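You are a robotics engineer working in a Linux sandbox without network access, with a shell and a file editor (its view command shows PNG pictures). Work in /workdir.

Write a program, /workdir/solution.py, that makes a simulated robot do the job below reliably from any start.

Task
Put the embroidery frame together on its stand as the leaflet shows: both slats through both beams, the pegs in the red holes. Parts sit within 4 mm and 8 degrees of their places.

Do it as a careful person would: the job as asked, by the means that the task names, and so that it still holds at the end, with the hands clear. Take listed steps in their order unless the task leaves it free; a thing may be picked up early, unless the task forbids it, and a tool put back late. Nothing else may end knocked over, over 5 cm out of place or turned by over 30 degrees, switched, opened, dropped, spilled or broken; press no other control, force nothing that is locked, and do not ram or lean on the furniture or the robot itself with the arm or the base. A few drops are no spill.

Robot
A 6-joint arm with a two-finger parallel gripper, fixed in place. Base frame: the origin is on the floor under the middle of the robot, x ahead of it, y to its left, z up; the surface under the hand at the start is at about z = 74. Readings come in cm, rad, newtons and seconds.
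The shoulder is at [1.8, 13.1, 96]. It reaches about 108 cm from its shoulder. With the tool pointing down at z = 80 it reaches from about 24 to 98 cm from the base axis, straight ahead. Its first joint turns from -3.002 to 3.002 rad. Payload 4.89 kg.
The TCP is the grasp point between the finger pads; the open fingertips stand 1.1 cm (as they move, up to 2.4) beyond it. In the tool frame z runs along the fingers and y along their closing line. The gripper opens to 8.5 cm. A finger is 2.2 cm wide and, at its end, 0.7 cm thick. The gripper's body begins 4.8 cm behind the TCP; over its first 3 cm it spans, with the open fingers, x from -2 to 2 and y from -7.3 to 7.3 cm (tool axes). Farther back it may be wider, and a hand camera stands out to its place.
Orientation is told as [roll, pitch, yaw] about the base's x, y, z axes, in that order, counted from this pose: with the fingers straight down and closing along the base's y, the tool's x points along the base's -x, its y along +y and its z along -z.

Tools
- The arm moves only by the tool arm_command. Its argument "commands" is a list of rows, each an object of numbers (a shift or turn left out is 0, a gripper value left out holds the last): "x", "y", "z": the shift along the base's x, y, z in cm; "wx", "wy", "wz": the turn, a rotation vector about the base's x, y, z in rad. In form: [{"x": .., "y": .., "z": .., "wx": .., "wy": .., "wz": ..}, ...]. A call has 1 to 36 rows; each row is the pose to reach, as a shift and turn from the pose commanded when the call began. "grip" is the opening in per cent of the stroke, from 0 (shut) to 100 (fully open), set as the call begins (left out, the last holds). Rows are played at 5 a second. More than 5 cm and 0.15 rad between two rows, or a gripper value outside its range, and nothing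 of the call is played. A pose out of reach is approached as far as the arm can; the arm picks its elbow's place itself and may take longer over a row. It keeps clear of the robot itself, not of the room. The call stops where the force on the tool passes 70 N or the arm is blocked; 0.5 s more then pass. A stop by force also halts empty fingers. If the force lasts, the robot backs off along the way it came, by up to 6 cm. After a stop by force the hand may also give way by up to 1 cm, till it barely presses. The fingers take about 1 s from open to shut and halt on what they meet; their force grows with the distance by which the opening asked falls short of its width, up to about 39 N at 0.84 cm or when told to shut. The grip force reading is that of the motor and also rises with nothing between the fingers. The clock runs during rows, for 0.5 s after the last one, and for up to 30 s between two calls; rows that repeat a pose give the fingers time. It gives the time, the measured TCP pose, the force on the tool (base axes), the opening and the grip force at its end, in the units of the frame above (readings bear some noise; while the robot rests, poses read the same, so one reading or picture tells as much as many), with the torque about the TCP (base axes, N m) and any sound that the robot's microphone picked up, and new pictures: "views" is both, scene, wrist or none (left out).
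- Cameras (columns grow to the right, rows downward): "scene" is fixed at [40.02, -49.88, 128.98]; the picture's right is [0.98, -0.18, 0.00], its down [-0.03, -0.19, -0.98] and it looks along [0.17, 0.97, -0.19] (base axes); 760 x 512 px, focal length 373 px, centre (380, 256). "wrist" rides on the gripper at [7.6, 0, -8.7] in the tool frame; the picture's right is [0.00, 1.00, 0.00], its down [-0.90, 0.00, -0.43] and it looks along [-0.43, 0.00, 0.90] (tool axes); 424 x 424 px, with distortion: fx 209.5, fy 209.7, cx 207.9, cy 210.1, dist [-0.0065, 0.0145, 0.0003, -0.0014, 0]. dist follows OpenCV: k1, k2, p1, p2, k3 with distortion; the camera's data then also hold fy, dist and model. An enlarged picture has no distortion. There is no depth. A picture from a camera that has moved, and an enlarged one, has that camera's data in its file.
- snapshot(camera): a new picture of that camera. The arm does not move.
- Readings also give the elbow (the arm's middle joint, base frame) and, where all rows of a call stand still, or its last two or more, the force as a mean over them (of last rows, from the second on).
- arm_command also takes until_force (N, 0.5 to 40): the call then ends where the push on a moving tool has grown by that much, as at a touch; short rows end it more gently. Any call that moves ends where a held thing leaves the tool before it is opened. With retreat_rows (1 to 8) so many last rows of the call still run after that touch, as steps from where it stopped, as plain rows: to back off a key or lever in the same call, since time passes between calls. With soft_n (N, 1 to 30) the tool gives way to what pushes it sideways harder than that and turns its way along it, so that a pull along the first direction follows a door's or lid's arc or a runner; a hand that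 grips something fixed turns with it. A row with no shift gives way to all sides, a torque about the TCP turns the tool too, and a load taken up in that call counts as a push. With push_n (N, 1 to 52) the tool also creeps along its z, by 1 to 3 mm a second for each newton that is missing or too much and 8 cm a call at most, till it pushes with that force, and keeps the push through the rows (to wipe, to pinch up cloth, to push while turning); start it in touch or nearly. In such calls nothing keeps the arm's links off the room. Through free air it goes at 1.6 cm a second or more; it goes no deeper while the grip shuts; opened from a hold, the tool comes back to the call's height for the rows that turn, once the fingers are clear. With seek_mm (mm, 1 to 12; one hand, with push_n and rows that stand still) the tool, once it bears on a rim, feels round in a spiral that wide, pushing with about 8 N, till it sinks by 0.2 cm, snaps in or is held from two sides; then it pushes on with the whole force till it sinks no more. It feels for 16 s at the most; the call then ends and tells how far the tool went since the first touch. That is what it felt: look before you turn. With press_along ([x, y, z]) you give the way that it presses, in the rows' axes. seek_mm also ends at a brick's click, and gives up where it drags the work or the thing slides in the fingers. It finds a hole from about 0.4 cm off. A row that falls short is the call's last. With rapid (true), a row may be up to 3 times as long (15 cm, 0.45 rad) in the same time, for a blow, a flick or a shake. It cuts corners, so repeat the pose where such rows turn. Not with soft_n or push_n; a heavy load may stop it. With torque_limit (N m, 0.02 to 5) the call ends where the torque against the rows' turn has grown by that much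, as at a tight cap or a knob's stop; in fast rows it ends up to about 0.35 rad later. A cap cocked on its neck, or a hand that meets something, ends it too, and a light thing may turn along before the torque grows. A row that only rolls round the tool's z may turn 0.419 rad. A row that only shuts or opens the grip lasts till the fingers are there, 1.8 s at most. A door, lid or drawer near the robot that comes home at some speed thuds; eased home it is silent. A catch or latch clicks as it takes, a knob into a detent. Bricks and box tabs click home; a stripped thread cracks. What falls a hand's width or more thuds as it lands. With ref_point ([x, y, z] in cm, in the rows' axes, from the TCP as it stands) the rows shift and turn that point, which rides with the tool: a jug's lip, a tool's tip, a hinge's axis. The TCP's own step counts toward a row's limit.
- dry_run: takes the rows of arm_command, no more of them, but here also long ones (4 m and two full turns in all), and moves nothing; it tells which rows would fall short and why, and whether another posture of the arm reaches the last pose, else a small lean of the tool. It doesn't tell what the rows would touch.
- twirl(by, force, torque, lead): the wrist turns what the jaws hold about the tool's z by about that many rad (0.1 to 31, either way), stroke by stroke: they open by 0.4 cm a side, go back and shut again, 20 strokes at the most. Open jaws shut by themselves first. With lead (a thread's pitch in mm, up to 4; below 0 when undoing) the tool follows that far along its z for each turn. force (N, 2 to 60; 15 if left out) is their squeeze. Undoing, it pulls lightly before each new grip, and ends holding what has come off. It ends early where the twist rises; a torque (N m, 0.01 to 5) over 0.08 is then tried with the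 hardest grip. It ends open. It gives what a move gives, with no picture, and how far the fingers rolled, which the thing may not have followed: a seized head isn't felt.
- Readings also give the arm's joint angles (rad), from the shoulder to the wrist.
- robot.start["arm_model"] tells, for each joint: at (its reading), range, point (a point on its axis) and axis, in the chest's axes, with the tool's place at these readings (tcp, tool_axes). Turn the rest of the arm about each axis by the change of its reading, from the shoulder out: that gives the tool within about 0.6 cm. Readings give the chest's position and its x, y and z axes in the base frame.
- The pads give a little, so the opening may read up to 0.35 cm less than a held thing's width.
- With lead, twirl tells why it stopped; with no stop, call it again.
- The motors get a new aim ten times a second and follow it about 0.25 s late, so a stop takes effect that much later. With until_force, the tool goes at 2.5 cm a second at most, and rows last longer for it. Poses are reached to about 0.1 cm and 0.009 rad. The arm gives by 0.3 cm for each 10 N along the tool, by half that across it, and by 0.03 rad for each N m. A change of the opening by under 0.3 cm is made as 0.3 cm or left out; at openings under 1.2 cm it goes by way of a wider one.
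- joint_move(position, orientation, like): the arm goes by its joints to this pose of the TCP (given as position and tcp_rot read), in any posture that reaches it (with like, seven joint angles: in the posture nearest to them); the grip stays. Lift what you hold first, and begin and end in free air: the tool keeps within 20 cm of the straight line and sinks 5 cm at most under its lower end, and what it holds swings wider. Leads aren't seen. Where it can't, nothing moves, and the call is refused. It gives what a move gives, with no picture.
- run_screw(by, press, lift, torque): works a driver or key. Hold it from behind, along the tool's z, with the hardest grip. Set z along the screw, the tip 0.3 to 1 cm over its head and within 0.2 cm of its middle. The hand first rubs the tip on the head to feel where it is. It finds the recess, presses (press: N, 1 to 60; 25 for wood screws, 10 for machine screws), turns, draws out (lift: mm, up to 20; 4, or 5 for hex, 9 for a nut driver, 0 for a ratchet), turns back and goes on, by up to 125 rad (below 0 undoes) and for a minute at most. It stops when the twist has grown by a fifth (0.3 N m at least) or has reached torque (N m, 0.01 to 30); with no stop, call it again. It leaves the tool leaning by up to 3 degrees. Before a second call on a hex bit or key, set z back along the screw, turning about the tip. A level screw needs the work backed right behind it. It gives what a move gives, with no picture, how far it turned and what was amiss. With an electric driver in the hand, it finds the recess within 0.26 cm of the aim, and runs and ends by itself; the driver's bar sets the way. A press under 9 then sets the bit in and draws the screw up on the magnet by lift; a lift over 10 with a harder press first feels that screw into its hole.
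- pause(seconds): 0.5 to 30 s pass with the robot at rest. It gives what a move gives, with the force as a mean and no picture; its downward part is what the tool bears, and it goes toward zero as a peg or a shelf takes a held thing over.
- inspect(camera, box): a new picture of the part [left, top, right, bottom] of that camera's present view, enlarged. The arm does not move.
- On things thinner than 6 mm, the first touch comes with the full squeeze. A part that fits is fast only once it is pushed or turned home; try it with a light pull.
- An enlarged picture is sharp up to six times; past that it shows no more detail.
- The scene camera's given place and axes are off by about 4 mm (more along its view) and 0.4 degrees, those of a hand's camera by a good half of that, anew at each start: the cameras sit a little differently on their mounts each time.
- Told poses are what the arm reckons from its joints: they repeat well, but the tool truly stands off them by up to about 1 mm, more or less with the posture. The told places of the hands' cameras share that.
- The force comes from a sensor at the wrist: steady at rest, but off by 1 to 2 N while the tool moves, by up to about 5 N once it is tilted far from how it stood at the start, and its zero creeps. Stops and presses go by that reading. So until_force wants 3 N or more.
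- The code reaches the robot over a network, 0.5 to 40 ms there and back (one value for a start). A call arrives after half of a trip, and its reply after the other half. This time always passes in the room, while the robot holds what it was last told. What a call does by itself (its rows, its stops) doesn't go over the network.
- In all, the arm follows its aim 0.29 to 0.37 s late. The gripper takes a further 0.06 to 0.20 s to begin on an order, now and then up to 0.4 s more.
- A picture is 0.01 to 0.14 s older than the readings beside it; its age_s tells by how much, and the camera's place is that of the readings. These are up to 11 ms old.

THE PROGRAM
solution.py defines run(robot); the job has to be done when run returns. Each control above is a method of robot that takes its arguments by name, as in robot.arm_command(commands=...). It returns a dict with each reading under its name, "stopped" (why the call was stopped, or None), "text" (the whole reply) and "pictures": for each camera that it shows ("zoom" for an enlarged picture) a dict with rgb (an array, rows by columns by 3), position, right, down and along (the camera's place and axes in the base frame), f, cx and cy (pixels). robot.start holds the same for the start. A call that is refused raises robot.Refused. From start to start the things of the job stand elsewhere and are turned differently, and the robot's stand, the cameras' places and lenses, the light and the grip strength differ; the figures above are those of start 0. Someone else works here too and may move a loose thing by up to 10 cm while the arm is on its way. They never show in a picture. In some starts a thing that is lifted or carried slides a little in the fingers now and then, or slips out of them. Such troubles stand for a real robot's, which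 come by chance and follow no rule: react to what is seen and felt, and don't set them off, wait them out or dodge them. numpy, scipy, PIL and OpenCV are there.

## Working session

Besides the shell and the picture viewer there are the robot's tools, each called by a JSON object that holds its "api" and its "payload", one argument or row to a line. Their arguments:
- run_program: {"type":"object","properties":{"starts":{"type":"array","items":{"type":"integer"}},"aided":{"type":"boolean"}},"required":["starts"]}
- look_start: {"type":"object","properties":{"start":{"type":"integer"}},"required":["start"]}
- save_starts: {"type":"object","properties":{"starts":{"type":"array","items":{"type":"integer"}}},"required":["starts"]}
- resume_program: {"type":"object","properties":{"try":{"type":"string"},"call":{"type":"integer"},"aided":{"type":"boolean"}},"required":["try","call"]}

Start 0 reads:
clock: 0.0
position: [52.12, 28.76, 105.81]
tcp_rot: [0.0, 0.0, 0.0]
contact_force: [0.0, 0.0, 0.0]
torque: [0.0, 0.0, 0.0]
finger_gap: 8.53
finger_force: 0.1
joint angles: [0.309, 0.103, 0.0, 1.681, 1.782, 1.571, 0.309]
elbow: [9.9, 2.0, 138.3]
chest position: [0.0, 0.01, 96.03]
chest axes: [[1.0, 0.0, 0.0], [0.0, 1.0, 0.0], [0.0, 0.0, 1.0]]
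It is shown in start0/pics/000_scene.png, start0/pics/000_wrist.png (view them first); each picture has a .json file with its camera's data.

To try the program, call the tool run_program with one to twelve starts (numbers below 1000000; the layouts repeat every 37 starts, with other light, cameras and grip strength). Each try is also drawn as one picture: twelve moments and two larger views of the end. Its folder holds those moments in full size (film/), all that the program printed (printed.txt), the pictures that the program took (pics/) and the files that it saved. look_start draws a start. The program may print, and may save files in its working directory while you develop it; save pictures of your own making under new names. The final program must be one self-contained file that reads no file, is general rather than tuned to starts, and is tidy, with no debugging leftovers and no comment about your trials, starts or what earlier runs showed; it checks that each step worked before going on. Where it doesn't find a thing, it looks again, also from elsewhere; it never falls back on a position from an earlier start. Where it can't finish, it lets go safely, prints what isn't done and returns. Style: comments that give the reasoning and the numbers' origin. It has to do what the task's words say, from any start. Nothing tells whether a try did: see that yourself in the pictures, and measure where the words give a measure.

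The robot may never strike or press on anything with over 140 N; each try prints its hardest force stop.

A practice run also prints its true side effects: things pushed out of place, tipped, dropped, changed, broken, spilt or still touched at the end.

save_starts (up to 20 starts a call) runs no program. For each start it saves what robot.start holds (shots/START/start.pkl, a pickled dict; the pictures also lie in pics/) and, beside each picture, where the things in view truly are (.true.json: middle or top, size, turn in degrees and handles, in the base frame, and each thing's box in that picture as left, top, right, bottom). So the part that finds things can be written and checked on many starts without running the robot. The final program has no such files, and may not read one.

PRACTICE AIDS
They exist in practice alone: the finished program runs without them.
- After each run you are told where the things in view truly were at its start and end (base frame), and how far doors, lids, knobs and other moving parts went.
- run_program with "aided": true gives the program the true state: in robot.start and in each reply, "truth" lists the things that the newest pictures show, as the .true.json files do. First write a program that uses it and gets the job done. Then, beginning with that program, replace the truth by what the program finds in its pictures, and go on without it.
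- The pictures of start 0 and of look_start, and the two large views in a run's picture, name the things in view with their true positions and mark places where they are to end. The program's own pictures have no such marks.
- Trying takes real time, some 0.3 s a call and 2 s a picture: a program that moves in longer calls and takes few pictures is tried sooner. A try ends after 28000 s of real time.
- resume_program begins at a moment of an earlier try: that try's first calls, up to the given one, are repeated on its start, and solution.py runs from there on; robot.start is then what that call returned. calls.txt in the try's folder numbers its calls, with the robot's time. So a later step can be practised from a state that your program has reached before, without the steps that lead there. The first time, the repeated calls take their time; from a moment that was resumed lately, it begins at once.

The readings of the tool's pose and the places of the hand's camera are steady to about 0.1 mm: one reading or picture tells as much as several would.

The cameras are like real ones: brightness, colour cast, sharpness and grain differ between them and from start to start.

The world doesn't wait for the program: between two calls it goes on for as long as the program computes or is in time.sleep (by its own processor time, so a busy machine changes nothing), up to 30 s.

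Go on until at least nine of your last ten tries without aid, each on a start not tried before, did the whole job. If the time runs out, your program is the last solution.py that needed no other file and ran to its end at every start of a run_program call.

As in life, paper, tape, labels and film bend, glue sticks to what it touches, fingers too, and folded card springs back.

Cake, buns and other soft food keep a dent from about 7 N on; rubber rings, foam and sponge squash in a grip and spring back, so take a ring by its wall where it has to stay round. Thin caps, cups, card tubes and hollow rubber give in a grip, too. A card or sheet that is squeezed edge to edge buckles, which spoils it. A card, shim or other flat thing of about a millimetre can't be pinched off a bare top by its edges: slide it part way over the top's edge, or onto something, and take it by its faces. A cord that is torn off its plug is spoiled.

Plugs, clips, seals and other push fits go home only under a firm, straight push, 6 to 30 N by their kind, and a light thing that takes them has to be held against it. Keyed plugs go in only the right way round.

```bash
cd /workdir; ls -laR . | head -50; cat start0/pics/*.json; nproc; free -g; python3 -V
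```

```text
.:
total 16
drwxr-xr-x  4 agent agent 4096 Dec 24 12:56 .
drwxr-xr-x 22 root  root  4096 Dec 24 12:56 ..
drwxr-xr-x  2 agent agent 4096 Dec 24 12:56 pics
drwxr-xr-x  3 agent agent 4096 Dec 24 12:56 start0

./pics:
total 8
drwxr-xr-x 2 agent agent 4096 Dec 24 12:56 .
drwxr-xr-x 4 agent agent 4096 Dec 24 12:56 ..

./start0:
total 12
drwxr-xr-x 3 agent agent 4096 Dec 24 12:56 .
drwxr-xr-x 4 agent agent 4096 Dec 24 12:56 ..
drwxr-xr-x 2 agent agent 4096 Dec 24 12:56 pics

./start0/pics:
total 800
drwxr-xr-x 2 agent agent   4096 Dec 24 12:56 .
drwxr-xr-x 3 agent agent   4096 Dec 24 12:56 ..
-rw-r--r-- 1 agent agent    197 Jan  1  1970 000_scene.json
-rw-r--r-- 1 agent agent 514467 Jan  1  1970 000_scene.png
-rw-r--r-- 1 agent agent    274 Jan  1  1970 000_wrist.json
-rw-r--r-- 1 agent agent 285861 Jan  1  1970 000_wrist.png
{"position": [40.02, -49.88, 128.98], "right": [0.9845, -0.1753, 0.0], "down": [-0.0336, -0.1885, -0.9815], "along": [0.1721, 0.9663, -0.1915], "f": 373.4, "cx": 380.0, "cy": 256.0, "age_s": 0.033}{"position": [44.45, 28.83, 114.48], "right": [0.0011, 1.0, -0.0004], "down": [0.9029, -0.0008, 0.4298], "along": [0.4298, -0.0009, -0.9029], "f": 209.5, "cx": 207.9, "cy": 210.1, "fy": 209.7, "dist": [-0.0065, 0.0145, 0.0003, -0.0014, 0], "model": "radial", "age_s": 0.041}2
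               total        used        free      shared  buff/cache   available
Mem:               3           0           3           0           0           3
Swap:              0           0           0
Python 3.13.15
```

View /workdir/start0/pics/000_scene.png

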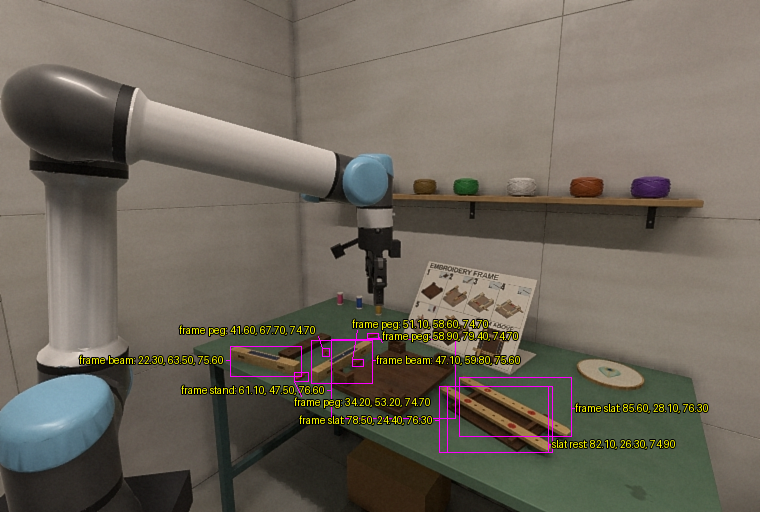

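View /workdir/start0/pics/000_wrist.png

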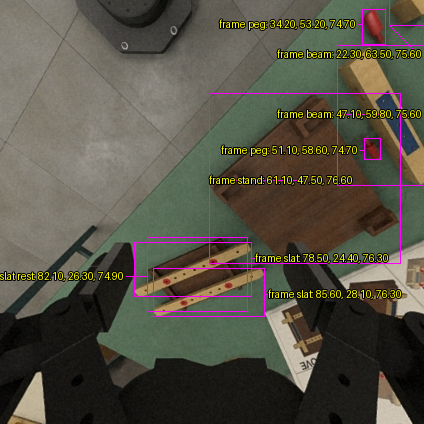

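{"api": "save_starts", "payload": {
  "starts": [0,1,2,3,4,5,6,7,8,9,10,11,12,13,14,15,16,17,18,19]
}}

```text
shots/0: start.pkl, pics/000_scene.true.json, pics/000_wrist.true.json
shots/1: start.pkl, pics/000_scene.true.json, pics/000_wrist.true.json
shots/2: start.pkl, pics/000_scene.true.json, pics/000_wrist.true.json
shots/3: start.pkl, pics/000_scene.true.json, pics/000_wrist.true.json
shots/4: start.pkl, pics/000_scene.true.json, pics/000_wrist.true.json
shots/5: start.pkl, pics/000_scene.true.json, pics/000_wrist.true.json
shots/6: start.pkl, pics/000_scene.true.json, pics/000_wrist.true.json
shots/7: start.pkl, pics/000_scene.true.json, pics/000_wrist.true.json
shots/8: start.pkl, pics/000_scene.true.json, pics/000_wrist.true.json
shots/9: start.pkl, pics/000_scene.true.json, pics/000_wrist.true.json
shots/10: start.pkl, pics/000_scene.true.json, pics/000_wrist.true.json
shots/11: start.pkl, pics/000_scene.true.json, pics/000_wrist.true.json
shots/12: start.pkl, pics/000_scene.true.json, pics/000_wrist.true.json
shots/13: start.pkl, pics/000_scene.true.json, pics/000_wrist.true.json
shots/14: start.pkl, pics/000_scene.true.json, pics/000_wrist.true.json
shots/15: start.pkl, pics/000_scene.true.json, pics/000_wrist.true.json
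shots/16: start.pkl, pics/000_scene.true.json, pics/000_wrist.true.json
shots/17: start.pkl, pics/000_scene.true.json, pics/000_wrist.true.json
shots/18: start.pkl, pics/000_scene.true.json, pics/000_wrist.true.json
shots/19: start.pkl, pics/000_scene.true.json, pics/000_wrist.true.json
```

{"api": "look_start", "payload": {
  "start": 1
}}

```text
clock: 0.0
position: [43.84, 29.18, 100.21]
tcp_rot: [0.002, 0.002, 0.002]
contact_force: [0.0, 0.0, 0.0]
torque: [0.0, 0.0, 0.0]
finger_gap: 8.53
finger_force: 0.1
joint angles: [0.372, -0.017, 0.0, 1.955, 1.937, 1.569, 0.37]
elbow: [5.1, 0.39, 138.51]
chest position: [-0.01, 0.02, 95.98]
chest axes: [[1.0, 0.0004, 0.0], [-0.0004, 1.0, 0.0], [0.0, 0.0, 1.0]]
pictures: runs/002_start1/pics/000_scene.png, runs/002_start1/pics/000_wrist.png
```

```bash
cd /workdir; cat shots/0/pics/000_scene.true.json; echo; cat shots/0/pics/000_wrist.true.json; echo; python3 -c "
import pickle
d=pickle.load(open('shots/0/start.pkl','rb'))
for k,v in d.items():
    if k=='pictures':
        for c,p in v.items(): print(c,{a:(b if a!='rgb' else b.shape) for a,b in p.items()})
    else: print(k,':',v)
"; pip list 2>/dev/null
```

```text
{"time_s": 0.0, "things": [{"name": "frame stand", "centre": [61.1, 47.5, 76.6], "size": [23.0, 29.6, 5.2], "yaw": -47.0, "tilt": 0, "foot_top_z": [74.0, 79.2], "box": [331, 339, 455, 418]}, {"name": "frame beam", "centre": [47.1, 59.8, 75.6], "size": [3.0, 26.0, 3.2], "yaw": -45.0, "tilt": 0, "foot_top_z": [74.0, 77.2], "box": [311, 340, 372, 383]}, {"name": "frame beam", "centre": [22.3, 63.5, 75.6], "size": [3.0, 26.0, 3.2], "yaw": -125.0, "tilt": 0, "foot_top_z": [74.0, 77.2], "box": [230, 346, 301, 376]}, {"name": "frame slat", "centre": [78.5, 24.4, 76.3], "size": [30.0, 2.6, 0.8], "yaw": -62.0, "tilt": 0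, "foot_top_z": [75.9, 76.7], "box": [439, 386, 552, 452]}, {"name": "frame slat", "centre": [85.6, 28.1, 76.3], "size": [30.0, 2.6, 0.8], "yaw": -62.0, "tilt": 0, "foot_top_z": [75.9, 76.7], "box": [459, 377, 571, 436]}, {"name": "frame peg", "centre": [41.6, 67.7, 74.7], "size": [1.4, 1.4, 4.6], "yaw": -159.0, "tilt": 90, "foot_top_z": [74.0, 75.4], "box": [322, 348, 329, 356]}, {"name": "frame peg", "centre": [34.2, 53.2, 74.7], "size": [1.4, 1.4, 4.6], "yaw": -46.0, "tilt": 90, "foot_top_z": [74.0, 75.4], "box": [294, 372, 308, 381]}, {"name": "frame peg", "centre": [58.9, 79.4, 74.7], "size": [1.4, 1.4, 4.6], "yaw": 117.0, "tilt": 90, "foot_top_z": [74.0, 75.4], "box": [367, 333, 378, 338]}, {"name": "frame peg", "centre": [51.1, 58.6, 74.7], "size": [1.4, 1.4, 4.6], "yaw": 133.0, "tilt": 90, "foot_top_z": [74.0, 75.4], "box": [352, 359, 363, 366]}, {"name": "slat rest", "centre": [82.1, 26.3, 74.9], "size": [20.0, 15.0, 1.9], "yaw": -62.0, "tilt": 0, "foot_top_z": [74.0, 75.9], "box": [447, 386, 548, 452]}]}
{"time_s": 0.0, "things": [{"name": "frame stand", "centre": [61.1, 47.5, 76.6], "size": [23.0, 29.6, 5.2], "yaw": -47.0, "tilt": 0, "foot_top_z": [74.0, 79.2], "box": [209, 93, 400, 263]}, {"name": "frame beam", "centre": [47.1, 59.8, 75.6], "size": [3.0, 26.0, 3.2], "yaw": -45.0, "tilt": 0, "foot_top_z": [74.0, 77.2], "box": [337, 45, 430, 185]}, {"name": "frame beam", "centre": [22.3, 63.5, 75.6], "size": [3.0, 26.0, 3.2], "yaw": -125.0, "tilt": 0, "foot_top_z": [74.0, 77.2], "box": [389, -17, 435, 25]}, {"name": "frame slat", "centre": [78.5, 24.4, 76.3], "size": [30.0, 2.6, 0.8], "yaw": -62.0, "tilt": 0, "foot_top_z": [75.9, 76.7], "box": [134, 242, 251, 296]}, {"name": "frame slat", "centre": [85.6, 28.1, 76.3], "size": [30.0, 2.6, 0.8], "yaw": -62.0, "tilt":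 0, "foot_top_z": [75.9, 76.7], "box": [153, 268, 264, 316]}, {"name": "frame peg", "centre": [41.6, 67.7, 74.7], "size": [1.4, 1.4, 4.6], "yaw": -159.0, "tilt": 90, "foot_top_z": [74.0, 75.4]}, {"name": "frame peg", "centre": [34.2, 53.2, 74.7], "size": [1.4, 1.4, 4.6], "yaw": -46.0, "tilt": 90, "foot_top_z": [74.0, 75.4], "box": [362, 9, 385, 44]}, {"name": "frame peg", "centre": [58.9, 79.4, 74.7], "size": [1.4, 1.4, 4.6], "yaw": 117.0, "tilt": 90, "foot_top_z": [74.0, 75.4]}, {"name": "frame peg", "centre": [51.1, 58.6, 74.7], "size": [1.4, 1.4, 4.6], "yaw": 133.0, "tilt": 90, "foot_top_z": [74.0, 75.4], "box": [364, 138, 380, 159]}, {"name": "slat rest", "centre": [82.1, 26.3, 74.9], "size": [20.0, 15.0, 1.9], "yaw": -62.0, "tilt": 0, "foot_top_z": [74.0, 75.9], "box": [147, 237, 247, 311]}]}
stopped : None
text : clock: 0.0
position: [52.12, 28.76, 105.81]
tcp_rot: [0.0, 0.0, 0.0]
contact_force: [0.0, 0.0, 0.0]
torque: [0.0, 0.0, 0.0]
finger_gap: 8.53
finger_force: 0.1
joint angles: [0.309, 0.103, 0.0, 1.681, 1.782, 1.571, 0.309]
elbow: [9.9, 2.0, 138.3]
chest position: [0.0, 0.01, 96.03]
chest axes: [[1.0, 0.0, 0.0], [0.0, 1.0, 0.0], [0.0, 0.0, 1.0]]
clock : 0.0
position : [52.12, 28.76, 105.81]
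tcp_rot : [0.0, 0.0, 0.0]
contact_force : [0.0, 0.0, 0.0]
torque : [0.0, 0.0, 0.0]
finger_gap : 8.53
finger_force : 0.1
joint angles : [0.309, 0.103, 0.0, 1.681, 1.782, 1.571, 0.309]
elbow : [9.9, 2.0, 138.3]
chest position : [0.0, 0.01, 96.03]
chest axes : [[1.0, 0.0, 0.0], [0.0, 1.0, 0.0], [0.0, 0.0, 1.0]]
scene {'position': array([ 40.02, -49.88, 128.98]), 'right': array([ 0.9845, -0.1753,  0.    ]), 'down': array([-0.0336, -0.1885, -0.9815]), 'along': array([ 0.1721,  0.9663, -0.1915]), 'f': 373.4, 'cx': 380.0, 'cy': 256.0, 'age_s': 0.033, 'rgb': (512, 760, 3)}
wrist {'position': array([ 44.45,  28.83, 114.48]), 'right': array([ 1.1e-03,  1.0e+00, -4.0e-04]), 'down': array([ 9.029e-01, -8.000e-04,  4.298e-01]), 'along': array([ 4.298e-01, -9.000e-04, -9.029e-01]), 'f': 209.5, 'cx': 207.9, 'cy': 210.1, 'fy': 209.7, 'dist': array([-0.0065,  0.0145,  0.0003, -0.0014,  0.    ]), 'model': 'radial', 'age_s': 0.041, 'rgb': (424, 424, 3)}
arm_model : {'at': [0.30857, 0.10245, 0.0, 1.68058, 1.78268, 1.57097, 0.30875], 'range': [[-2.96706, 2.96706], [-1.65806, 1.95477], [0.0, 0.0], [0.03491, 2.86234], [-1.15192, 4.76475], [-2.96706, 2.96706], [-3.05433, 3.05433]], 'point': [[6.0, 0.0, 0.0], [1.81, 13.15, 0.0], [1.81, 13.15, 0.0], [9.93, 1.99, 42.28], [46.44, 13.62, 34.02], [42.58, 25.73, 34.02], [52.11, 28.76, 24.02]], 'axis': [[0.0, 0.0, 1.0], [-0.3037, 0.9528, 0.0], [0.0, 0.0, 0.0], [-0.3037, 0.9528, 0.0], [0.3037, -0.9528, 0.0], [-0.9528, -0.3037, 0.0003], [-0.0003, -0.0002, -1.0]], 'slides': [False, False, False, False, False, False, False], 'tcp': [52.1, 28.76, 9.81], 'tool_axes': [[-1.0, 0.0002, 0.0003], [0.0002, 1.0, -0.0002], [-0.0003, -0.0002, -1.0]]}
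```

View /workdir/runs/002_start1/pics/000_scene.png

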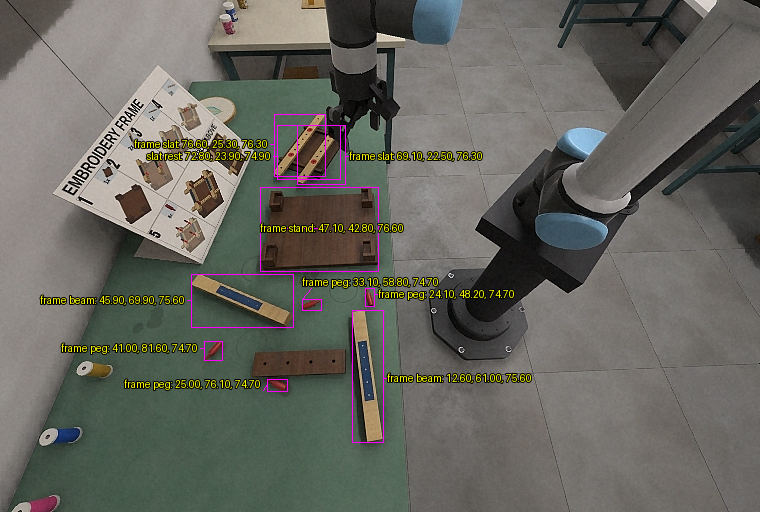

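View /workdir/runs/002_start1/pics/000_wrist.png

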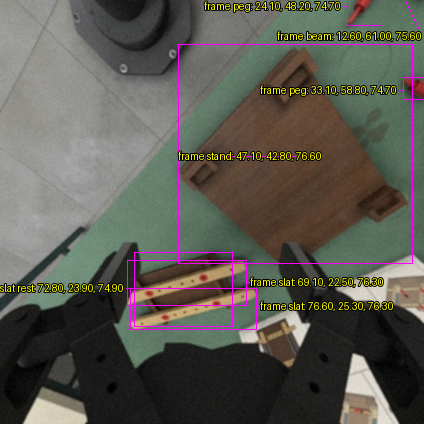

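```bash
cd /workdir; mkdir -p my; cat > my/mont.py <<'E'
import pickle,numpy as np,cv2,sys
for k in range(0,20,6):
    ims=[]
    for s in range(k,min(k+6,20)):
        d=pickle.load(open(f'shots/{s}/start.pkl','rb'))
        im=d['pictures']['scene']['rgb'].copy()
        cv2.putText(im,str(s),(10,30),0,1,(255,255,0),2)
        im=cv2.resize(im,(760,512))
        ims.append(im)
    while len(ims)<6: ims.append(ims[0]*0)
    m=np.vstack([np.hstack(ims[i:i+2]) for i in (0,2,4)])
    cv2.imwrite(f'my/scenes{k}.png',m[...,::-1])
import json
for s in range(20):
    d=pickle.load(open(f'shots/{s}/start.pkl','rb'))
    t=json.load(open(f'shots/{s}/pics/000_scene.true.json'))
    print(s,d['position'],d['pictures']['scene']['position'],d['pictures']['scene']['rgb'].shape,d['pictures']['scene']['f'],d['pictures']['wrist']['f'],d['chest position'])
    for th in t['things']: print('    ',th['name'],th['centre'],th['size'],th['yaw'],th['tilt'],th['foot_top_z'])
E
python3 my/mont.py | head -120
```

```text
0 [52.12, 28.76, 105.81] [ 40.02 -49.88 128.98] (512, 760, 3) 373.4 209.5 [0.0, 0.01, 96.03]
     frame stand [61.1, 47.5, 76.6] [23.0, 29.6, 5.2] -47.0 0 [74.0, 79.2]
     frame beam [47.1, 59.8, 75.6] [3.0, 26.0, 3.2] -45.0 0 [74.0, 77.2]
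     frame beam [22.3, 63.5, 75.6] [3.0, 26.0, 3.2] -125.0 0 [74.0, 77.2]
     frame slat [78.5, 24.4, 76.3] [30.0, 2.6, 0.8] -62.0 0 [75.9, 76.7]
     frame slat [85.6, 28.1, 76.3] [30.0, 2.6, 0.8] -62.0 0 [75.9, 76.7]
     frame peg [41.6, 67.7, 74.7] [1.4, 1.4, 4.6] -159.0 90 [74.0, 75.4]
     frame peg [34.2, 53.2, 74.7] [1.4, 1.4, 4.6] -46.0 90 [74.0, 75.4]
     frame peg [58.9, 79.4, 74.7] [1.4, 1.4, 4.6] 117.0 90 [74.0, 75.4]
     frame peg [51.1, 58.6, 74.7] [1.4, 1.4, 4.6] 133.0 90 [74.0, 75.4]
     slat rest [82.1, 26.3, 74.9] [20.0, 15.0, 1.9] -62.0 0 [74.0, 75.9]
1 [43.84, 29.18, 100.21] [  5.04  64.96 144.89] (512, 760, 3) 295.8 209.5 [-0.01, 0.02, 95.98]
     frame stand [47.1, 42.8, 76.6] [23.0, 29.6, 5.2] -44.0 0 [74.0, 79.2]
     frame beam [45.9, 69.9, 75.6] [3.0, 26.0, 3.2] -69.0 0 [74.0, 77.2]
     frame beam [12.6, 61.0, 75.6] [3.0, 26.0, 3.2] 52.0 0 [74.0, 77.2]
     frame slat [69.1, 22.5, 76.3] [30.0, 2.6, 0.8] -69.0 0 [75.9, 76.7]
     frame slat [76.6, 25.3, 76.3] [30.0, 2.6, 0.8] -69.0 0 [75.9, 76.7]
     frame peg [41.0, 81.6, 74.7] [1.4, 1.4, 4.6] 9.0 90 [74.0, 75.4]
     frame peg [25.0, 76.1, 74.7] [1.4, 1.4, 4.6] -68.0 90 [74.0, 75.4]
     frame peg [24.1, 48.2, 74.7] [1.4, 1.4, 4.6] -121.0 90 [74.0, 75.4]
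     frame peg [33.1, 58.8, 74.7] [1.4, 1.4, 4.6] 157.0 90 [74.0, 75.4]
     slat rest [72.8, 23.9, 74.9] [20.0, 15.0, 1.9] -69.0 0 [74.0, 75.9]
2 [-2.65, 51.55, 107.89] [  5.02  50.   144.87] (512, 760, 3) 299.8 209.5 [-0.01, -0.01, 95.98]
     frame stand [58.0, 59.1, 76.6] [23.0, 29.6, 5.2] -39.0 0 [74.0, 79.2]
     frame beam [44.6, 69.5, 75.6] [3.0, 26.0, 3.2] -45.0 0 [74.0, 77.2]
     frame beam [37.7, 69.3, 75.6] [3.0, 26.0, 3.2] -46.0 0 [74.0, 77.2]
     frame slat [75.6, 26.2, 76.3] [30.0, 2.6, 0.8] -29.0 0 [75.9, 76.7]
     frame slat [79.5, 33.2, 76.3] [30.0, 2.6, 0.8] -29.0 0 [75.9, 76.7]
     frame peg [25.6, 66.6, 74.7] [1.4, 1.4, 4.6] 100.0 90 [74.0, 75.4]
     frame peg [29.4, 92.4, 74.7] [1.4, 1.4, 4.6] -174.0 90 [74.0, 75.4]
     frame peg [23.4, 85.5, 74.7] [1.4, 1.4, 4.6] 20.0 90 [74.0, 75.4]
     frame peg [32.8, 72.5, 74.7] [1.4, 1.4, 4.6] 41.0 90 [74.0, 75.4]
3 [62.65, -8.02, 105.96] [ 22.06  49.98 128.89] (512, 760, 3) 254.7 209.5 [0.0, -0.01, 96.0]
     frame stand [57.5, 33.1, 76.6] [23.0, 29.6, 5.2] -46.0 0 [74.0, 79.2]
     frame beam [38.8, 48.4, 75.6] [3.0, 26.0, 3.2] -47.0 0 [74.0, 77.2]
     frame beam [36.7, 56.6, 75.6] [3.0, 26.0, 3.2] -38.0 0 [74.0, 77.2]
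     frame slat [70.3, 5.6, 76.3] [30.0, 2.6, 0.8] -59.0 0 [75.9, 76.7]
     frame slat [77.1, 9.7, 76.3] [30.0, 2.6, 0.8] -59.0 0 [75.9, 76.7]
     frame peg [66.8, 66.0, 74.7] [1.4, 1.4, 4.6] 144.0 90 [74.0, 75.4]
     frame peg [56.3, 59.5, 74.7] [1.4, 1.4, 4.6] -122.0 90 [74.0, 75.4]
     frame peg [25.5, 66.2, 74.7] [1.4, 1.4, 4.6] 124.0 90 [74.0, 75.4]
     frame peg [43.3, 43.1, 74.7] [1.4, 1.4, 4.6] -50.0 90 [74.0, 75.4]
     slat rest [73.7, 7.6, 74.9] [20.0, 15.0, 1.9] -59.0 0 [74.0, 75.9]
4 [56.09, 1.57, 108.34] [ 40.02  49.97 144.88] (512, 760, 3) 254.7 209.5 [0.0, -0.0, 95.99]
     frame stand [59.1, 44.9, 76.6] [23.0, 29.6, 5.2] 143.0 0 [74.0, 79.2]
     frame beam [48.7, 78.1, 75.6] [3.0, 26.0, 3.2] 46.0 0 [74.0, 77.2]
     frame beam [38.8, 64.7, 75.6] [3.0, 26.0, 3.2] -46.0 0 [74.0, 77.2]
     frame slat [82.7, 20.6, 76.3] [30.0, 2.6, 0.8] -52.0 0 [75.9, 76.7]
     frame slat [88.9, 25.5, 76.3] [30.0, 2.6, 0.8] -52.0 0 [75.9, 76.7]
     frame peg [23.5, 75.2, 74.7] [1.4, 1.4, 4.6] 123.0 90 [74.0, 75.4]
     frame peg [18.2, 62.4, 74.7] [1.4, 1.4, 4.6] 140.0 90 [74.0, 75.4]
     frame peg [42.4, 55.3, 74.7] [1.4, 1.4, 4.6] 4.0 90 [74.0, 75.4]
     frame peg [37.2, 69.2, 74.7] [1.4, 1.4, 4.6] -34.0 90 [74.0, 75.4]
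5 [11.85, 43.83, 107.34] [  5.06  64.97 144.9 ] (512, 760, 3) 355.2 209.5 [0.01, -0.01, 96.0]
     frame stand [58.2, 55.0, 76.6] [23.0, 29.6, 5.2] -41.0 0 [74.0, 79.2]
     frame beam [43.2, 66.5, 75.6] [3.0, 26.0, 3.2] -46.0 0 [74.0, 77.2]
     frame beam [40.4, 71.3, 75.6] [3.0, 26.0, 3.2] -43.0 0 [74.0, 77.2]
     frame slat [77.0, 21.9, 76.3] [30.0, 2.6, 0.8] -42.0 0 [75.9, 76.7]
     frame slat [82.3, 27.8, 76.3] [30.0, 2.6, 0.8] -42.0 0 [75.9, 76.7]
     frame peg [47.8, 90.0, 74.7] [1.4, 1.4, 4.6] -55.0 90 [74.0, 75.4]
     frame peg [21.7, 79.3, 74.7] [1.4, 1.4, 4.6] 136.0 90 [73.9, 75.6]
     frame peg [57.0, 77.1, 74.7] [1.4, 1.4, 4.6] -70.0 90 [74.0, 75.4]
     frame peg [35.5, 76.2, 74.7] [1.4, 1.4, 4.6] 17.0 90 [74.0, 75.4]
6 [52.01, 20.86, 103.75] [  5.07  49.99 128.9 ] (512, 760, 3) 280.3 209.5 [-0.0, -0.01, 95.99]
     frame stand [51.2, 35.0, 76.6] [23.0, 29.6, 5.2] -45.0 0 [74.0, 79.2]
     frame beam [40.0, 52.8, 75.6] [3.0, 26.0, 3.2] -45.0 0 [74.0, 77.2]
     frame beam [40.0, 66.2, 75.6] [3.0, 26.0, 3.2] -44.0 0 [74.0, 77.2]
     frame slat [69.6, 9.7, 76.3] [30.0, 2.6, 0.8] -56.0 0 [75.9, 76.7]
     frame slat [76.3, 14.1, 76.3] [30.0, 2.6, 0.8] -56.0 0 [75.9, 76.7]
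     frame peg [57.9, 58.2, 74.7] [1.4, 1.4, 4.6] 170.0 90 [74.0, 75.4]
     frame peg [23.9, 76.4, 74.7] [1.4, 1.4, 4.6] 51.0 90 [74.0, 75.4]
     frame peg [14.3, 56.0, 74.7] [1.4, 1.4, 4.6] 53.0 90 [74.0, 75.4]
     frame peg [43.6, 49.3, 74.7] [1.4, 1.4, 4.6] -78.0 90 [74.0, 75.4]
     slat rest [72.9, 11.9, 74.9] [20.0, 15.0, 1.9] -56.0 0 [74.0, 75.9]
7 [25.06, 40.23, 108.09] [ 22.05  49.97 128.89] (512, 760, 3) 287.7 209.5 [-0.0, -0.02, 96.01]
     frame stand [67.6, 51.9, 76.6] [23.0, 29.6, 5.2] -42.0 0 [74.0, 79.2]
     frame beam [50.6, 63.4, 75.6] [3.0, 26.0, 3.2] -45.0 0 [74.0, 77.2]
     frame beam [54.0, 78.0, 75.6] [3.0, 26.0, 3.2] -41.0 0 [74.0, 77.2]
     frame slat [91.2, 34.3, 76.3] [30.0, 2.6, 0.8] -70.0 0 [75.9, 76.7]
     frame slat [98.7, 37.1, 76.3] [30.0, 2.6, 0.8] -70.0 0 [75.9, 76.7]
     frame peg [37.4, 61.7, 74.7] [1.4, 1.4, 4.6] -127.0 90 [74.0, 75.4]
     frame peg [26.3, 68.5, 74.7] [1.4, 1.4, 4.6] -122.0 90 [74.0, 75.4]
     frame peg [62.4, 72.9, 74.7] [1.4, 1.4, 4.6] -172.0 90 [74.0, 75.4]
     frame peg [50.5, 56.7, 74.7] [1.4, 1.4, 4.6] 149.0 90 [74.0, 75.4]
8 [30.63, 56.67, 105.49] [  5.01  49.98 144.88] (512, 760, 3) 298.3 209.5 [0.0, 0.01, 96.03]
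     frame stand [48.4, 41.2, 76.6] [23.0, 29.6, 5.2] -44.0 0 [74.0, 79.2]
     frame beam [31.2, 55.1, 75.6] [3.0, 26.0, 3.2] 138.0 0 [74.0, 77.2]
     frame beam [30.5, 62.3, 75.6] [3.0, 26.0, 3.2] -45.0 0 [74.0, 77.2]
     frame slat [60.1, 11.5, 76.3] [30.0, 2.6, 0.8] -45.0 0 [75.9, 76.7]
     frame slat [65.8, 17.1, 76.3] [30.0, 2.6, 0.8] -45.0 0 [75.9, 76.7]
     frame peg [27.4, 65.9, 74.7] [1.4, 1.4, 4.6] -19.0 90 [74.0, 75.4]
     frame peg [26.5, 79.6, 74.7] [1.4, 1.4, 4.6] 161.0 90 [74.0, 75.4]
     frame peg [9.1, 60.6, 74.7] [1.4, 1.4, 4.6] -99.0 90 [74.0, 75.4]
     frame peg [21.6, 60.1, 74.7] [1.4, 1.4, 4.6] -16.0 90 [74.0, 75.4]
     peg block [24.4, 69.7, 75.0] [5.0, 20.0, 2.0] -45.0 0 [74.0, 76.0]
9 [48.1, 40.01, 107.27] [  5.06  49.96 144.9 ] (512, 760, 3) 312.3 209.5 [-0.01, -0.02, 95.99]
     frame stand [57.2, 51.4, 76.6] [23.0, 29.6, 5.2] 148.0 0 [74.0, 79.2]
     frame beam [37.8, 60.4, 75.6] [3.0, 26.0, 3.2] -51.0 0 [74.0, 77.2]
     frame beam [37.5, 69.4, 75.6] [3.0, 26.0, 3.2] -45.0 0 [74.0, 77.2]
     frame slat [70.4, 20.7, 76.3] [30.0, 2.6, 0.8] -66.0 0 [75.9, 76.7]
     frame slat [77.7, 23.9, 76.3] [30.0, 2.6, 0.8] -66.0 0 [75.9, 76.7]
     frame peg [40.7, 80.4, 74.7] [1.4, 1.4, 4.6] -13.0 90 [74.0, 75.4]
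     frame peg [39.4, 88.6, 74.7] [1.4, 1.4, 4.6] -9.0 90 [74.0, 75.4]
     frame peg [52.9, 78.3, 74.7] [1.4, 1.4, 4.6] 85.0 90 [74.0, 75.4]
     frame peg [27.2, 57.0, 74.7] [1.4, 1.4, 4.6] -149.0 90 [73.9, 75.5]
10 [5.37, 43.87, 100.79] [ 22.03  64.95 144.89] (512, 760, 3) 344.4 209.5 [0.0, -0.0, 95.96]
     frame stand [62.4, 43.0, 76.6] [23.0, 29.6, 5.2] -58.0 0 [74.0, 79.2]
     frame beam [47.1, 52.8, 75.6] [3.0, 26.0, 3.2] -45.0 0 [74.0, 77.2]
     frame beam [43.4, 64.8, 75.6] [3.0, 26.0, 3.2] 135.0 0 [74.0, 77.2]
     frame slat [85.7, 19.8, 76.3] [30.0, 2.6, 0.8] -55.0 0 [75.9, 76.7]
     frame slat [92.3, 24.3, 76.3] [30.0, 2.6, 0.8] -55.0 0 [75.9, 76.7]
     frame peg [22.0, 66.7, 74.7] [1.4, 1.4, 4.6] 46.0 90 [74.0, 75.4]
     frame peg [29.7, 74.7, 74.7] [1.4, 1.4, 4.6] 159.0 90 [74.0, 75.4]
     frame peg [32.7, 42.2, 74.7] [1.4, 1.4, 4.6] -159.0 90 [74.0, 75.4]
     frame peg [47.3, 60.4, 74.7] [1.4, 1.4, 4.6] 167.0 90 [74.0, 75.4]
11 [28.3, 36.97, 98.53] [ 39.99  64.97 128.89] (512, 760, 3) 254.7 209.5 [0.0, -0.0, 95.99]
     frame stand [48.2, 42.9, 76.6] [23.0, 29.6, 5.2] -38.0 0 [74.0, 79.2]
     frame beam [36.5, 55.6, 75.6] [3.0, 26.0, 3.2] -41.0 0 [74.0, 77.2]
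     frame beam [28.6, 59.0, 75.6] [3.0, 26.0, 3.2] 132.0 0 [74.0, 77.2]
     frame slat [64.1, 10.0, 76.3] [30.0, 2.6, 0.8] -53.0 0 [75.9, 76.7]
```

View /workdir/my/scenes0.png

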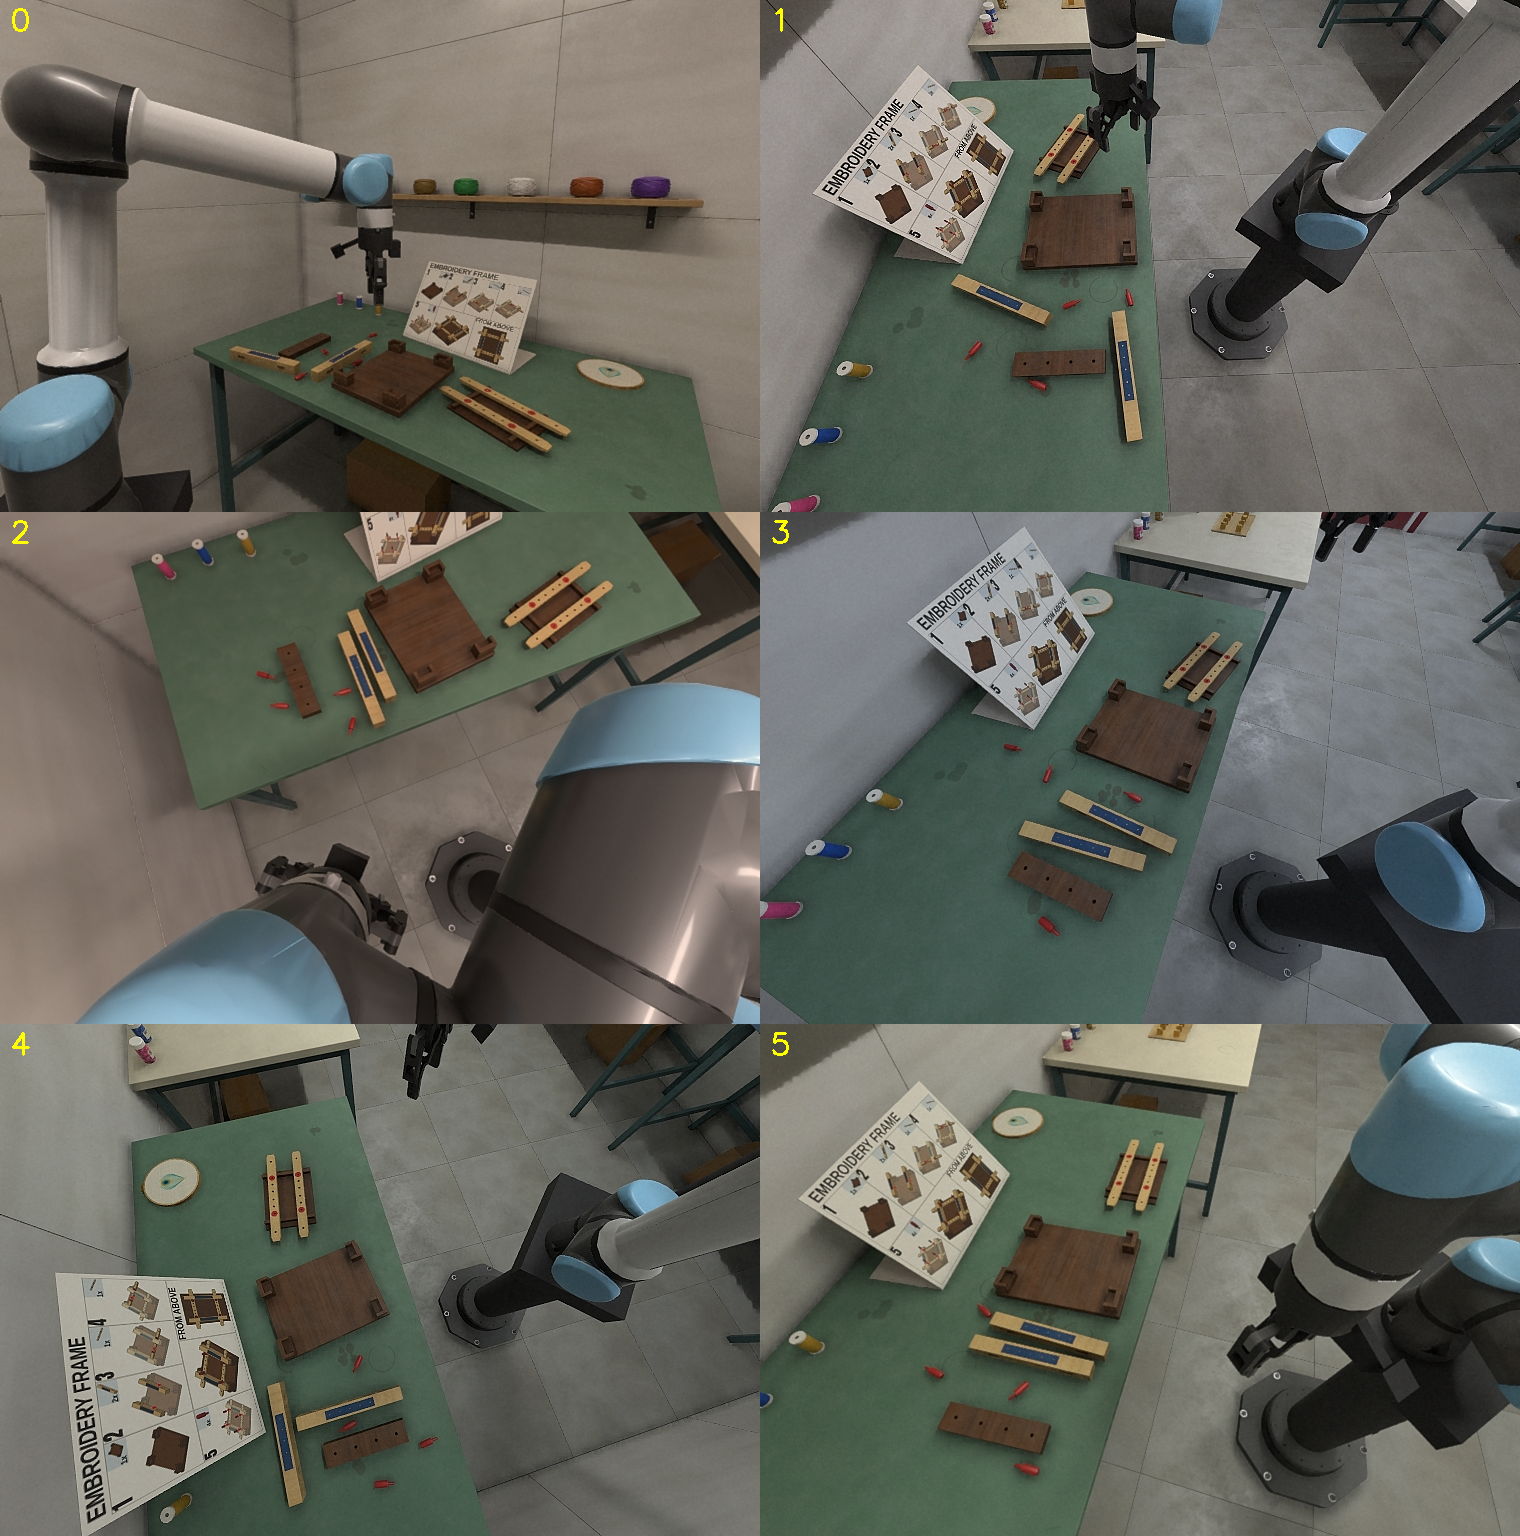

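{"api": "save_starts", "payload": {
  "starts": [20,21,22,23,24,25,26,27,28,29,30,31,32,33,34,35,36]
}}

```text
shots/20: start.pkl, pics/000_scene.true.json, pics/000_wrist.true.json
shots/21: start.pkl, pics/000_scene.true.json, pics/000_wrist.true.json
shots/22: start.pkl, pics/000_scene.true.json, pics/000_wrist.true.json
shots/23: start.pkl, pics/000_scene.true.json, pics/000_wrist.true.json
shots/24: start.pkl, pics/000_scene.true.json, pics/000_wrist.true.json
shots/25: start.pkl, pics/000_scene.true.json, pics/000_wrist.true.json
shots/26: start.pkl, pics/000_scene.true.json, pics/000_wrist.true.json
shots/27: start.pkl, pics/000_scene.true.json, pics/000_wrist.true.json
shots/28: start.pkl, pics/000_scene.true.json, pics/000_wrist.true.json
shots/29: start.pkl, pics/000_scene.true.json, pics/000_wrist.true.json
shots/30: start.pkl, pics/000_scene.true.json, pics/000_wrist.true.json
shots/31: start.pkl, pics/000_scene.true.json, pics/000_wrist.true.json
shots/32: start.pkl, pics/000_scene.true.json, pics/000_wrist.true.json
shots/33: start.pkl, pics/000_scene.true.json, pics/000_wrist.true.json
shots/34: start.pkl, pics/000_scene.true.json, pics/000_wrist.true.json
shots/35: start.pkl, pics/000_scene.true.json, pics/000_wrist.true.json
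shots/36: start.pkl, pics/000_scene.true.json, pics/000_wrist.true.json
```

```bash
cd /workdir; cat > solution.py <<'E'
import numpy as np, cv2
def run(robot):
    r=robot.inspect(camera='scene',box=[400,250,545,380])
    print(r['text']); print({k:(v if k!='rgb' else v.shape) for k,v in r['pictures']['zoom'].items()})
    r=robot.inspect(camera='scene',box=[320,330,460,425])
    r=robot.inspect(camera='scene',box=[220,320,390,400])
    r=robot.inspect(camera='scene',box=[430,365,580,460])
    r=robot.inspect(camera='wrist',box=[200,80,410,290])
    print(r['text']); print({k:(v if k!='rgb' else v.shape) for k,v in r['pictures']['zoom'].items()})
    r=robot.inspect(camera='wrist',box=[0,0,424,424])
    print(r['text']); print({k:(v if k!='rgb' else v.shape) for k,v in r['pictures']['zoom'].items()})
    r=robot.inspect(camera='wrist',box=[130,220,270,330])
    print(r['text']); print({k:(v if k!='rgb' else v.shape) for k,v in r['pictures']['zoom'].items()})
E
```

```text
(no output)
```

{"api": "run_program", "payload": {
  "starts": [0],
  "aided": true
}}

```text
start 0: the program ran to its end; ended at 0 s after 7 calls; force stops 0; side effects: none; picture: runs/004_start0/film.png
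truly, at the start (base frame, cm): frame stand middle [61.1, 47.5, 76.6], turned -47.0 degrees; frame beam middle [47.1, 59.8, 75.6], turned -45.0 degrees; frame beam middle [22.3, 63.5, 75.6], turned -125.0 degrees; frame slat middle [78.5, 24.4, 76.3], turned -62.0 degrees; frame slat middle [85.6, 28.1, 76.3], turned -62.0 degrees; frame peg middle [41.6, 67.7, 74.7], turned -159.0 degrees; frame peg middle [34.2, 53.2, 74.7], turned -46.0 degrees; frame peg middle [58.9, 79.4, 74.7], turned 117.0 degrees; frame peg middle [51.1, 58.6, 74.7], turned 133.0 degrees; slat rest middle [82.1, 26.3, 74.9], turned -62.0 degrees
truly, at the end (base frame, cm): frame stand middle [61.1, 47.5, 76.6], turned -47.0 degrees; frame beam middle [47.1, 59.8, 75.6], turned -45.0 degrees; frame beam middle [22.3, 63.5, 75.6], turned -125.0 degrees; frame slat middle [78.5, 24.4, 76.3], turned -62.0 degrees; frame slat middle [85.6, 28.1, 76.3], turned -62.0 degrees; frame peg middle [41.6, 67.7, 74.7], turned -159.0 degrees; frame peg middle [34.2, 53.2, 74.7], turned -46.0 degrees; frame peg middle [58.9, 79.4, 74.7], turned 117.0 degrees; frame peg middle [51.1, 58.6, 74.7], turned 133.0 degrees; slat rest middle [82.1, 26.3, 74.9], turned -62.0 degrees
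3.94 times; it has an f, cx and cy of its own
{'position': array([ 40.02, -49.88, 128.98]), 'right': array([ 0.9845, -0.1753,  0.    ]), 'down': array([-0.0336, -0.1885, -0.9815]), 'along': array([ 0.1721,  0.9663, -0.1915]), 'f': 1470.6, 'cx': 15.7, 'cy': 23.6, 'age_s': 0.02, 'rgb': (512, 760, 3)}
2.02 times; it has an f, cx and cy of its own
{'position': array([ 44.45,  28.83, 114.47]), 'right': array([ 9.e-04,  1.e+00, -3.e-04]), 'down': array([ 9.030e-01, -6.000e-04,  4.297e-01]), 'along': array([ 4.297e-01, -6.000e-04, -9.030e-01]), 'f': 423.0, 'cx': 16.3, 'cy': 262.5, 'age_s': 0.044, 'rgb': (424, 424, 3)}
1.01 times; it has an f, cx and cy of its own
{'position': array([ 44.45,  28.83, 114.47]), 'right': array([ 9.e-04,  1.e+00, -3.e-04]), 'down': array([ 9.030e-01, -6.000e-04,  4.297e-01]), 'along': array([ 4.297e-01, -6.000e-04, -9.030e-01]), 'f': 211.2, 'cx': 207.2, 'cy': 210.2, 'age_s': 0.031, 'rgb': (424, 424, 3)}
3.03 times; it has an f, cx and cy of its own
{'position': array([ 44.45,  28.83, 114.47]), 'right': array([ 9.e-04,  1.e+00, -3.e-04]), 'down': array([ 9.030e-01, -6.000e-04,  4.297e-01]), 'along': array([ 4.297e-01, -7.000e-04, -9.030e-01]), 'f': 634.2, 'cx': 235.3, 'cy': 15.6, 'age_s': 0.041, 'rgb': (424, 424, 3)}
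```

```bash
cd /workdir; ls -R runs/004_start0; cat runs/004_start0/calls.txt
```

```text
runs/004_start0:
calls.txt
film
film.png
pics
printed.txt
solution.py

runs/004_start0/film:
00_0s.png
01_0s.png
02_0s.png
03_0s.png
04_0s.png
05_0s.png
06_0s.png
07_0s.png
08_0s.png
09_0s.png
10_0s.png
11_0s.png

runs/004_start0/pics:
000_scene.json
000_scene.png
000_wrist.json
000_wrist.png
001_zoom.json
001_zoom.png
002_zoom.json
002_zoom.png
003_zoom.json
003_zoom.png
004_zoom.json
004_zoom.png
005_zoom.json
005_zoom.png
006_zoom.json
006_zoom.png
007_zoom.json
007_zoom.png
1 0.0 s inspect
2 0.0 s inspect
3 0.1 s inspect
4 0.1 s inspect
5 0.1 s inspect
6 0.1 s inspect
7 0.1 s inspect
```

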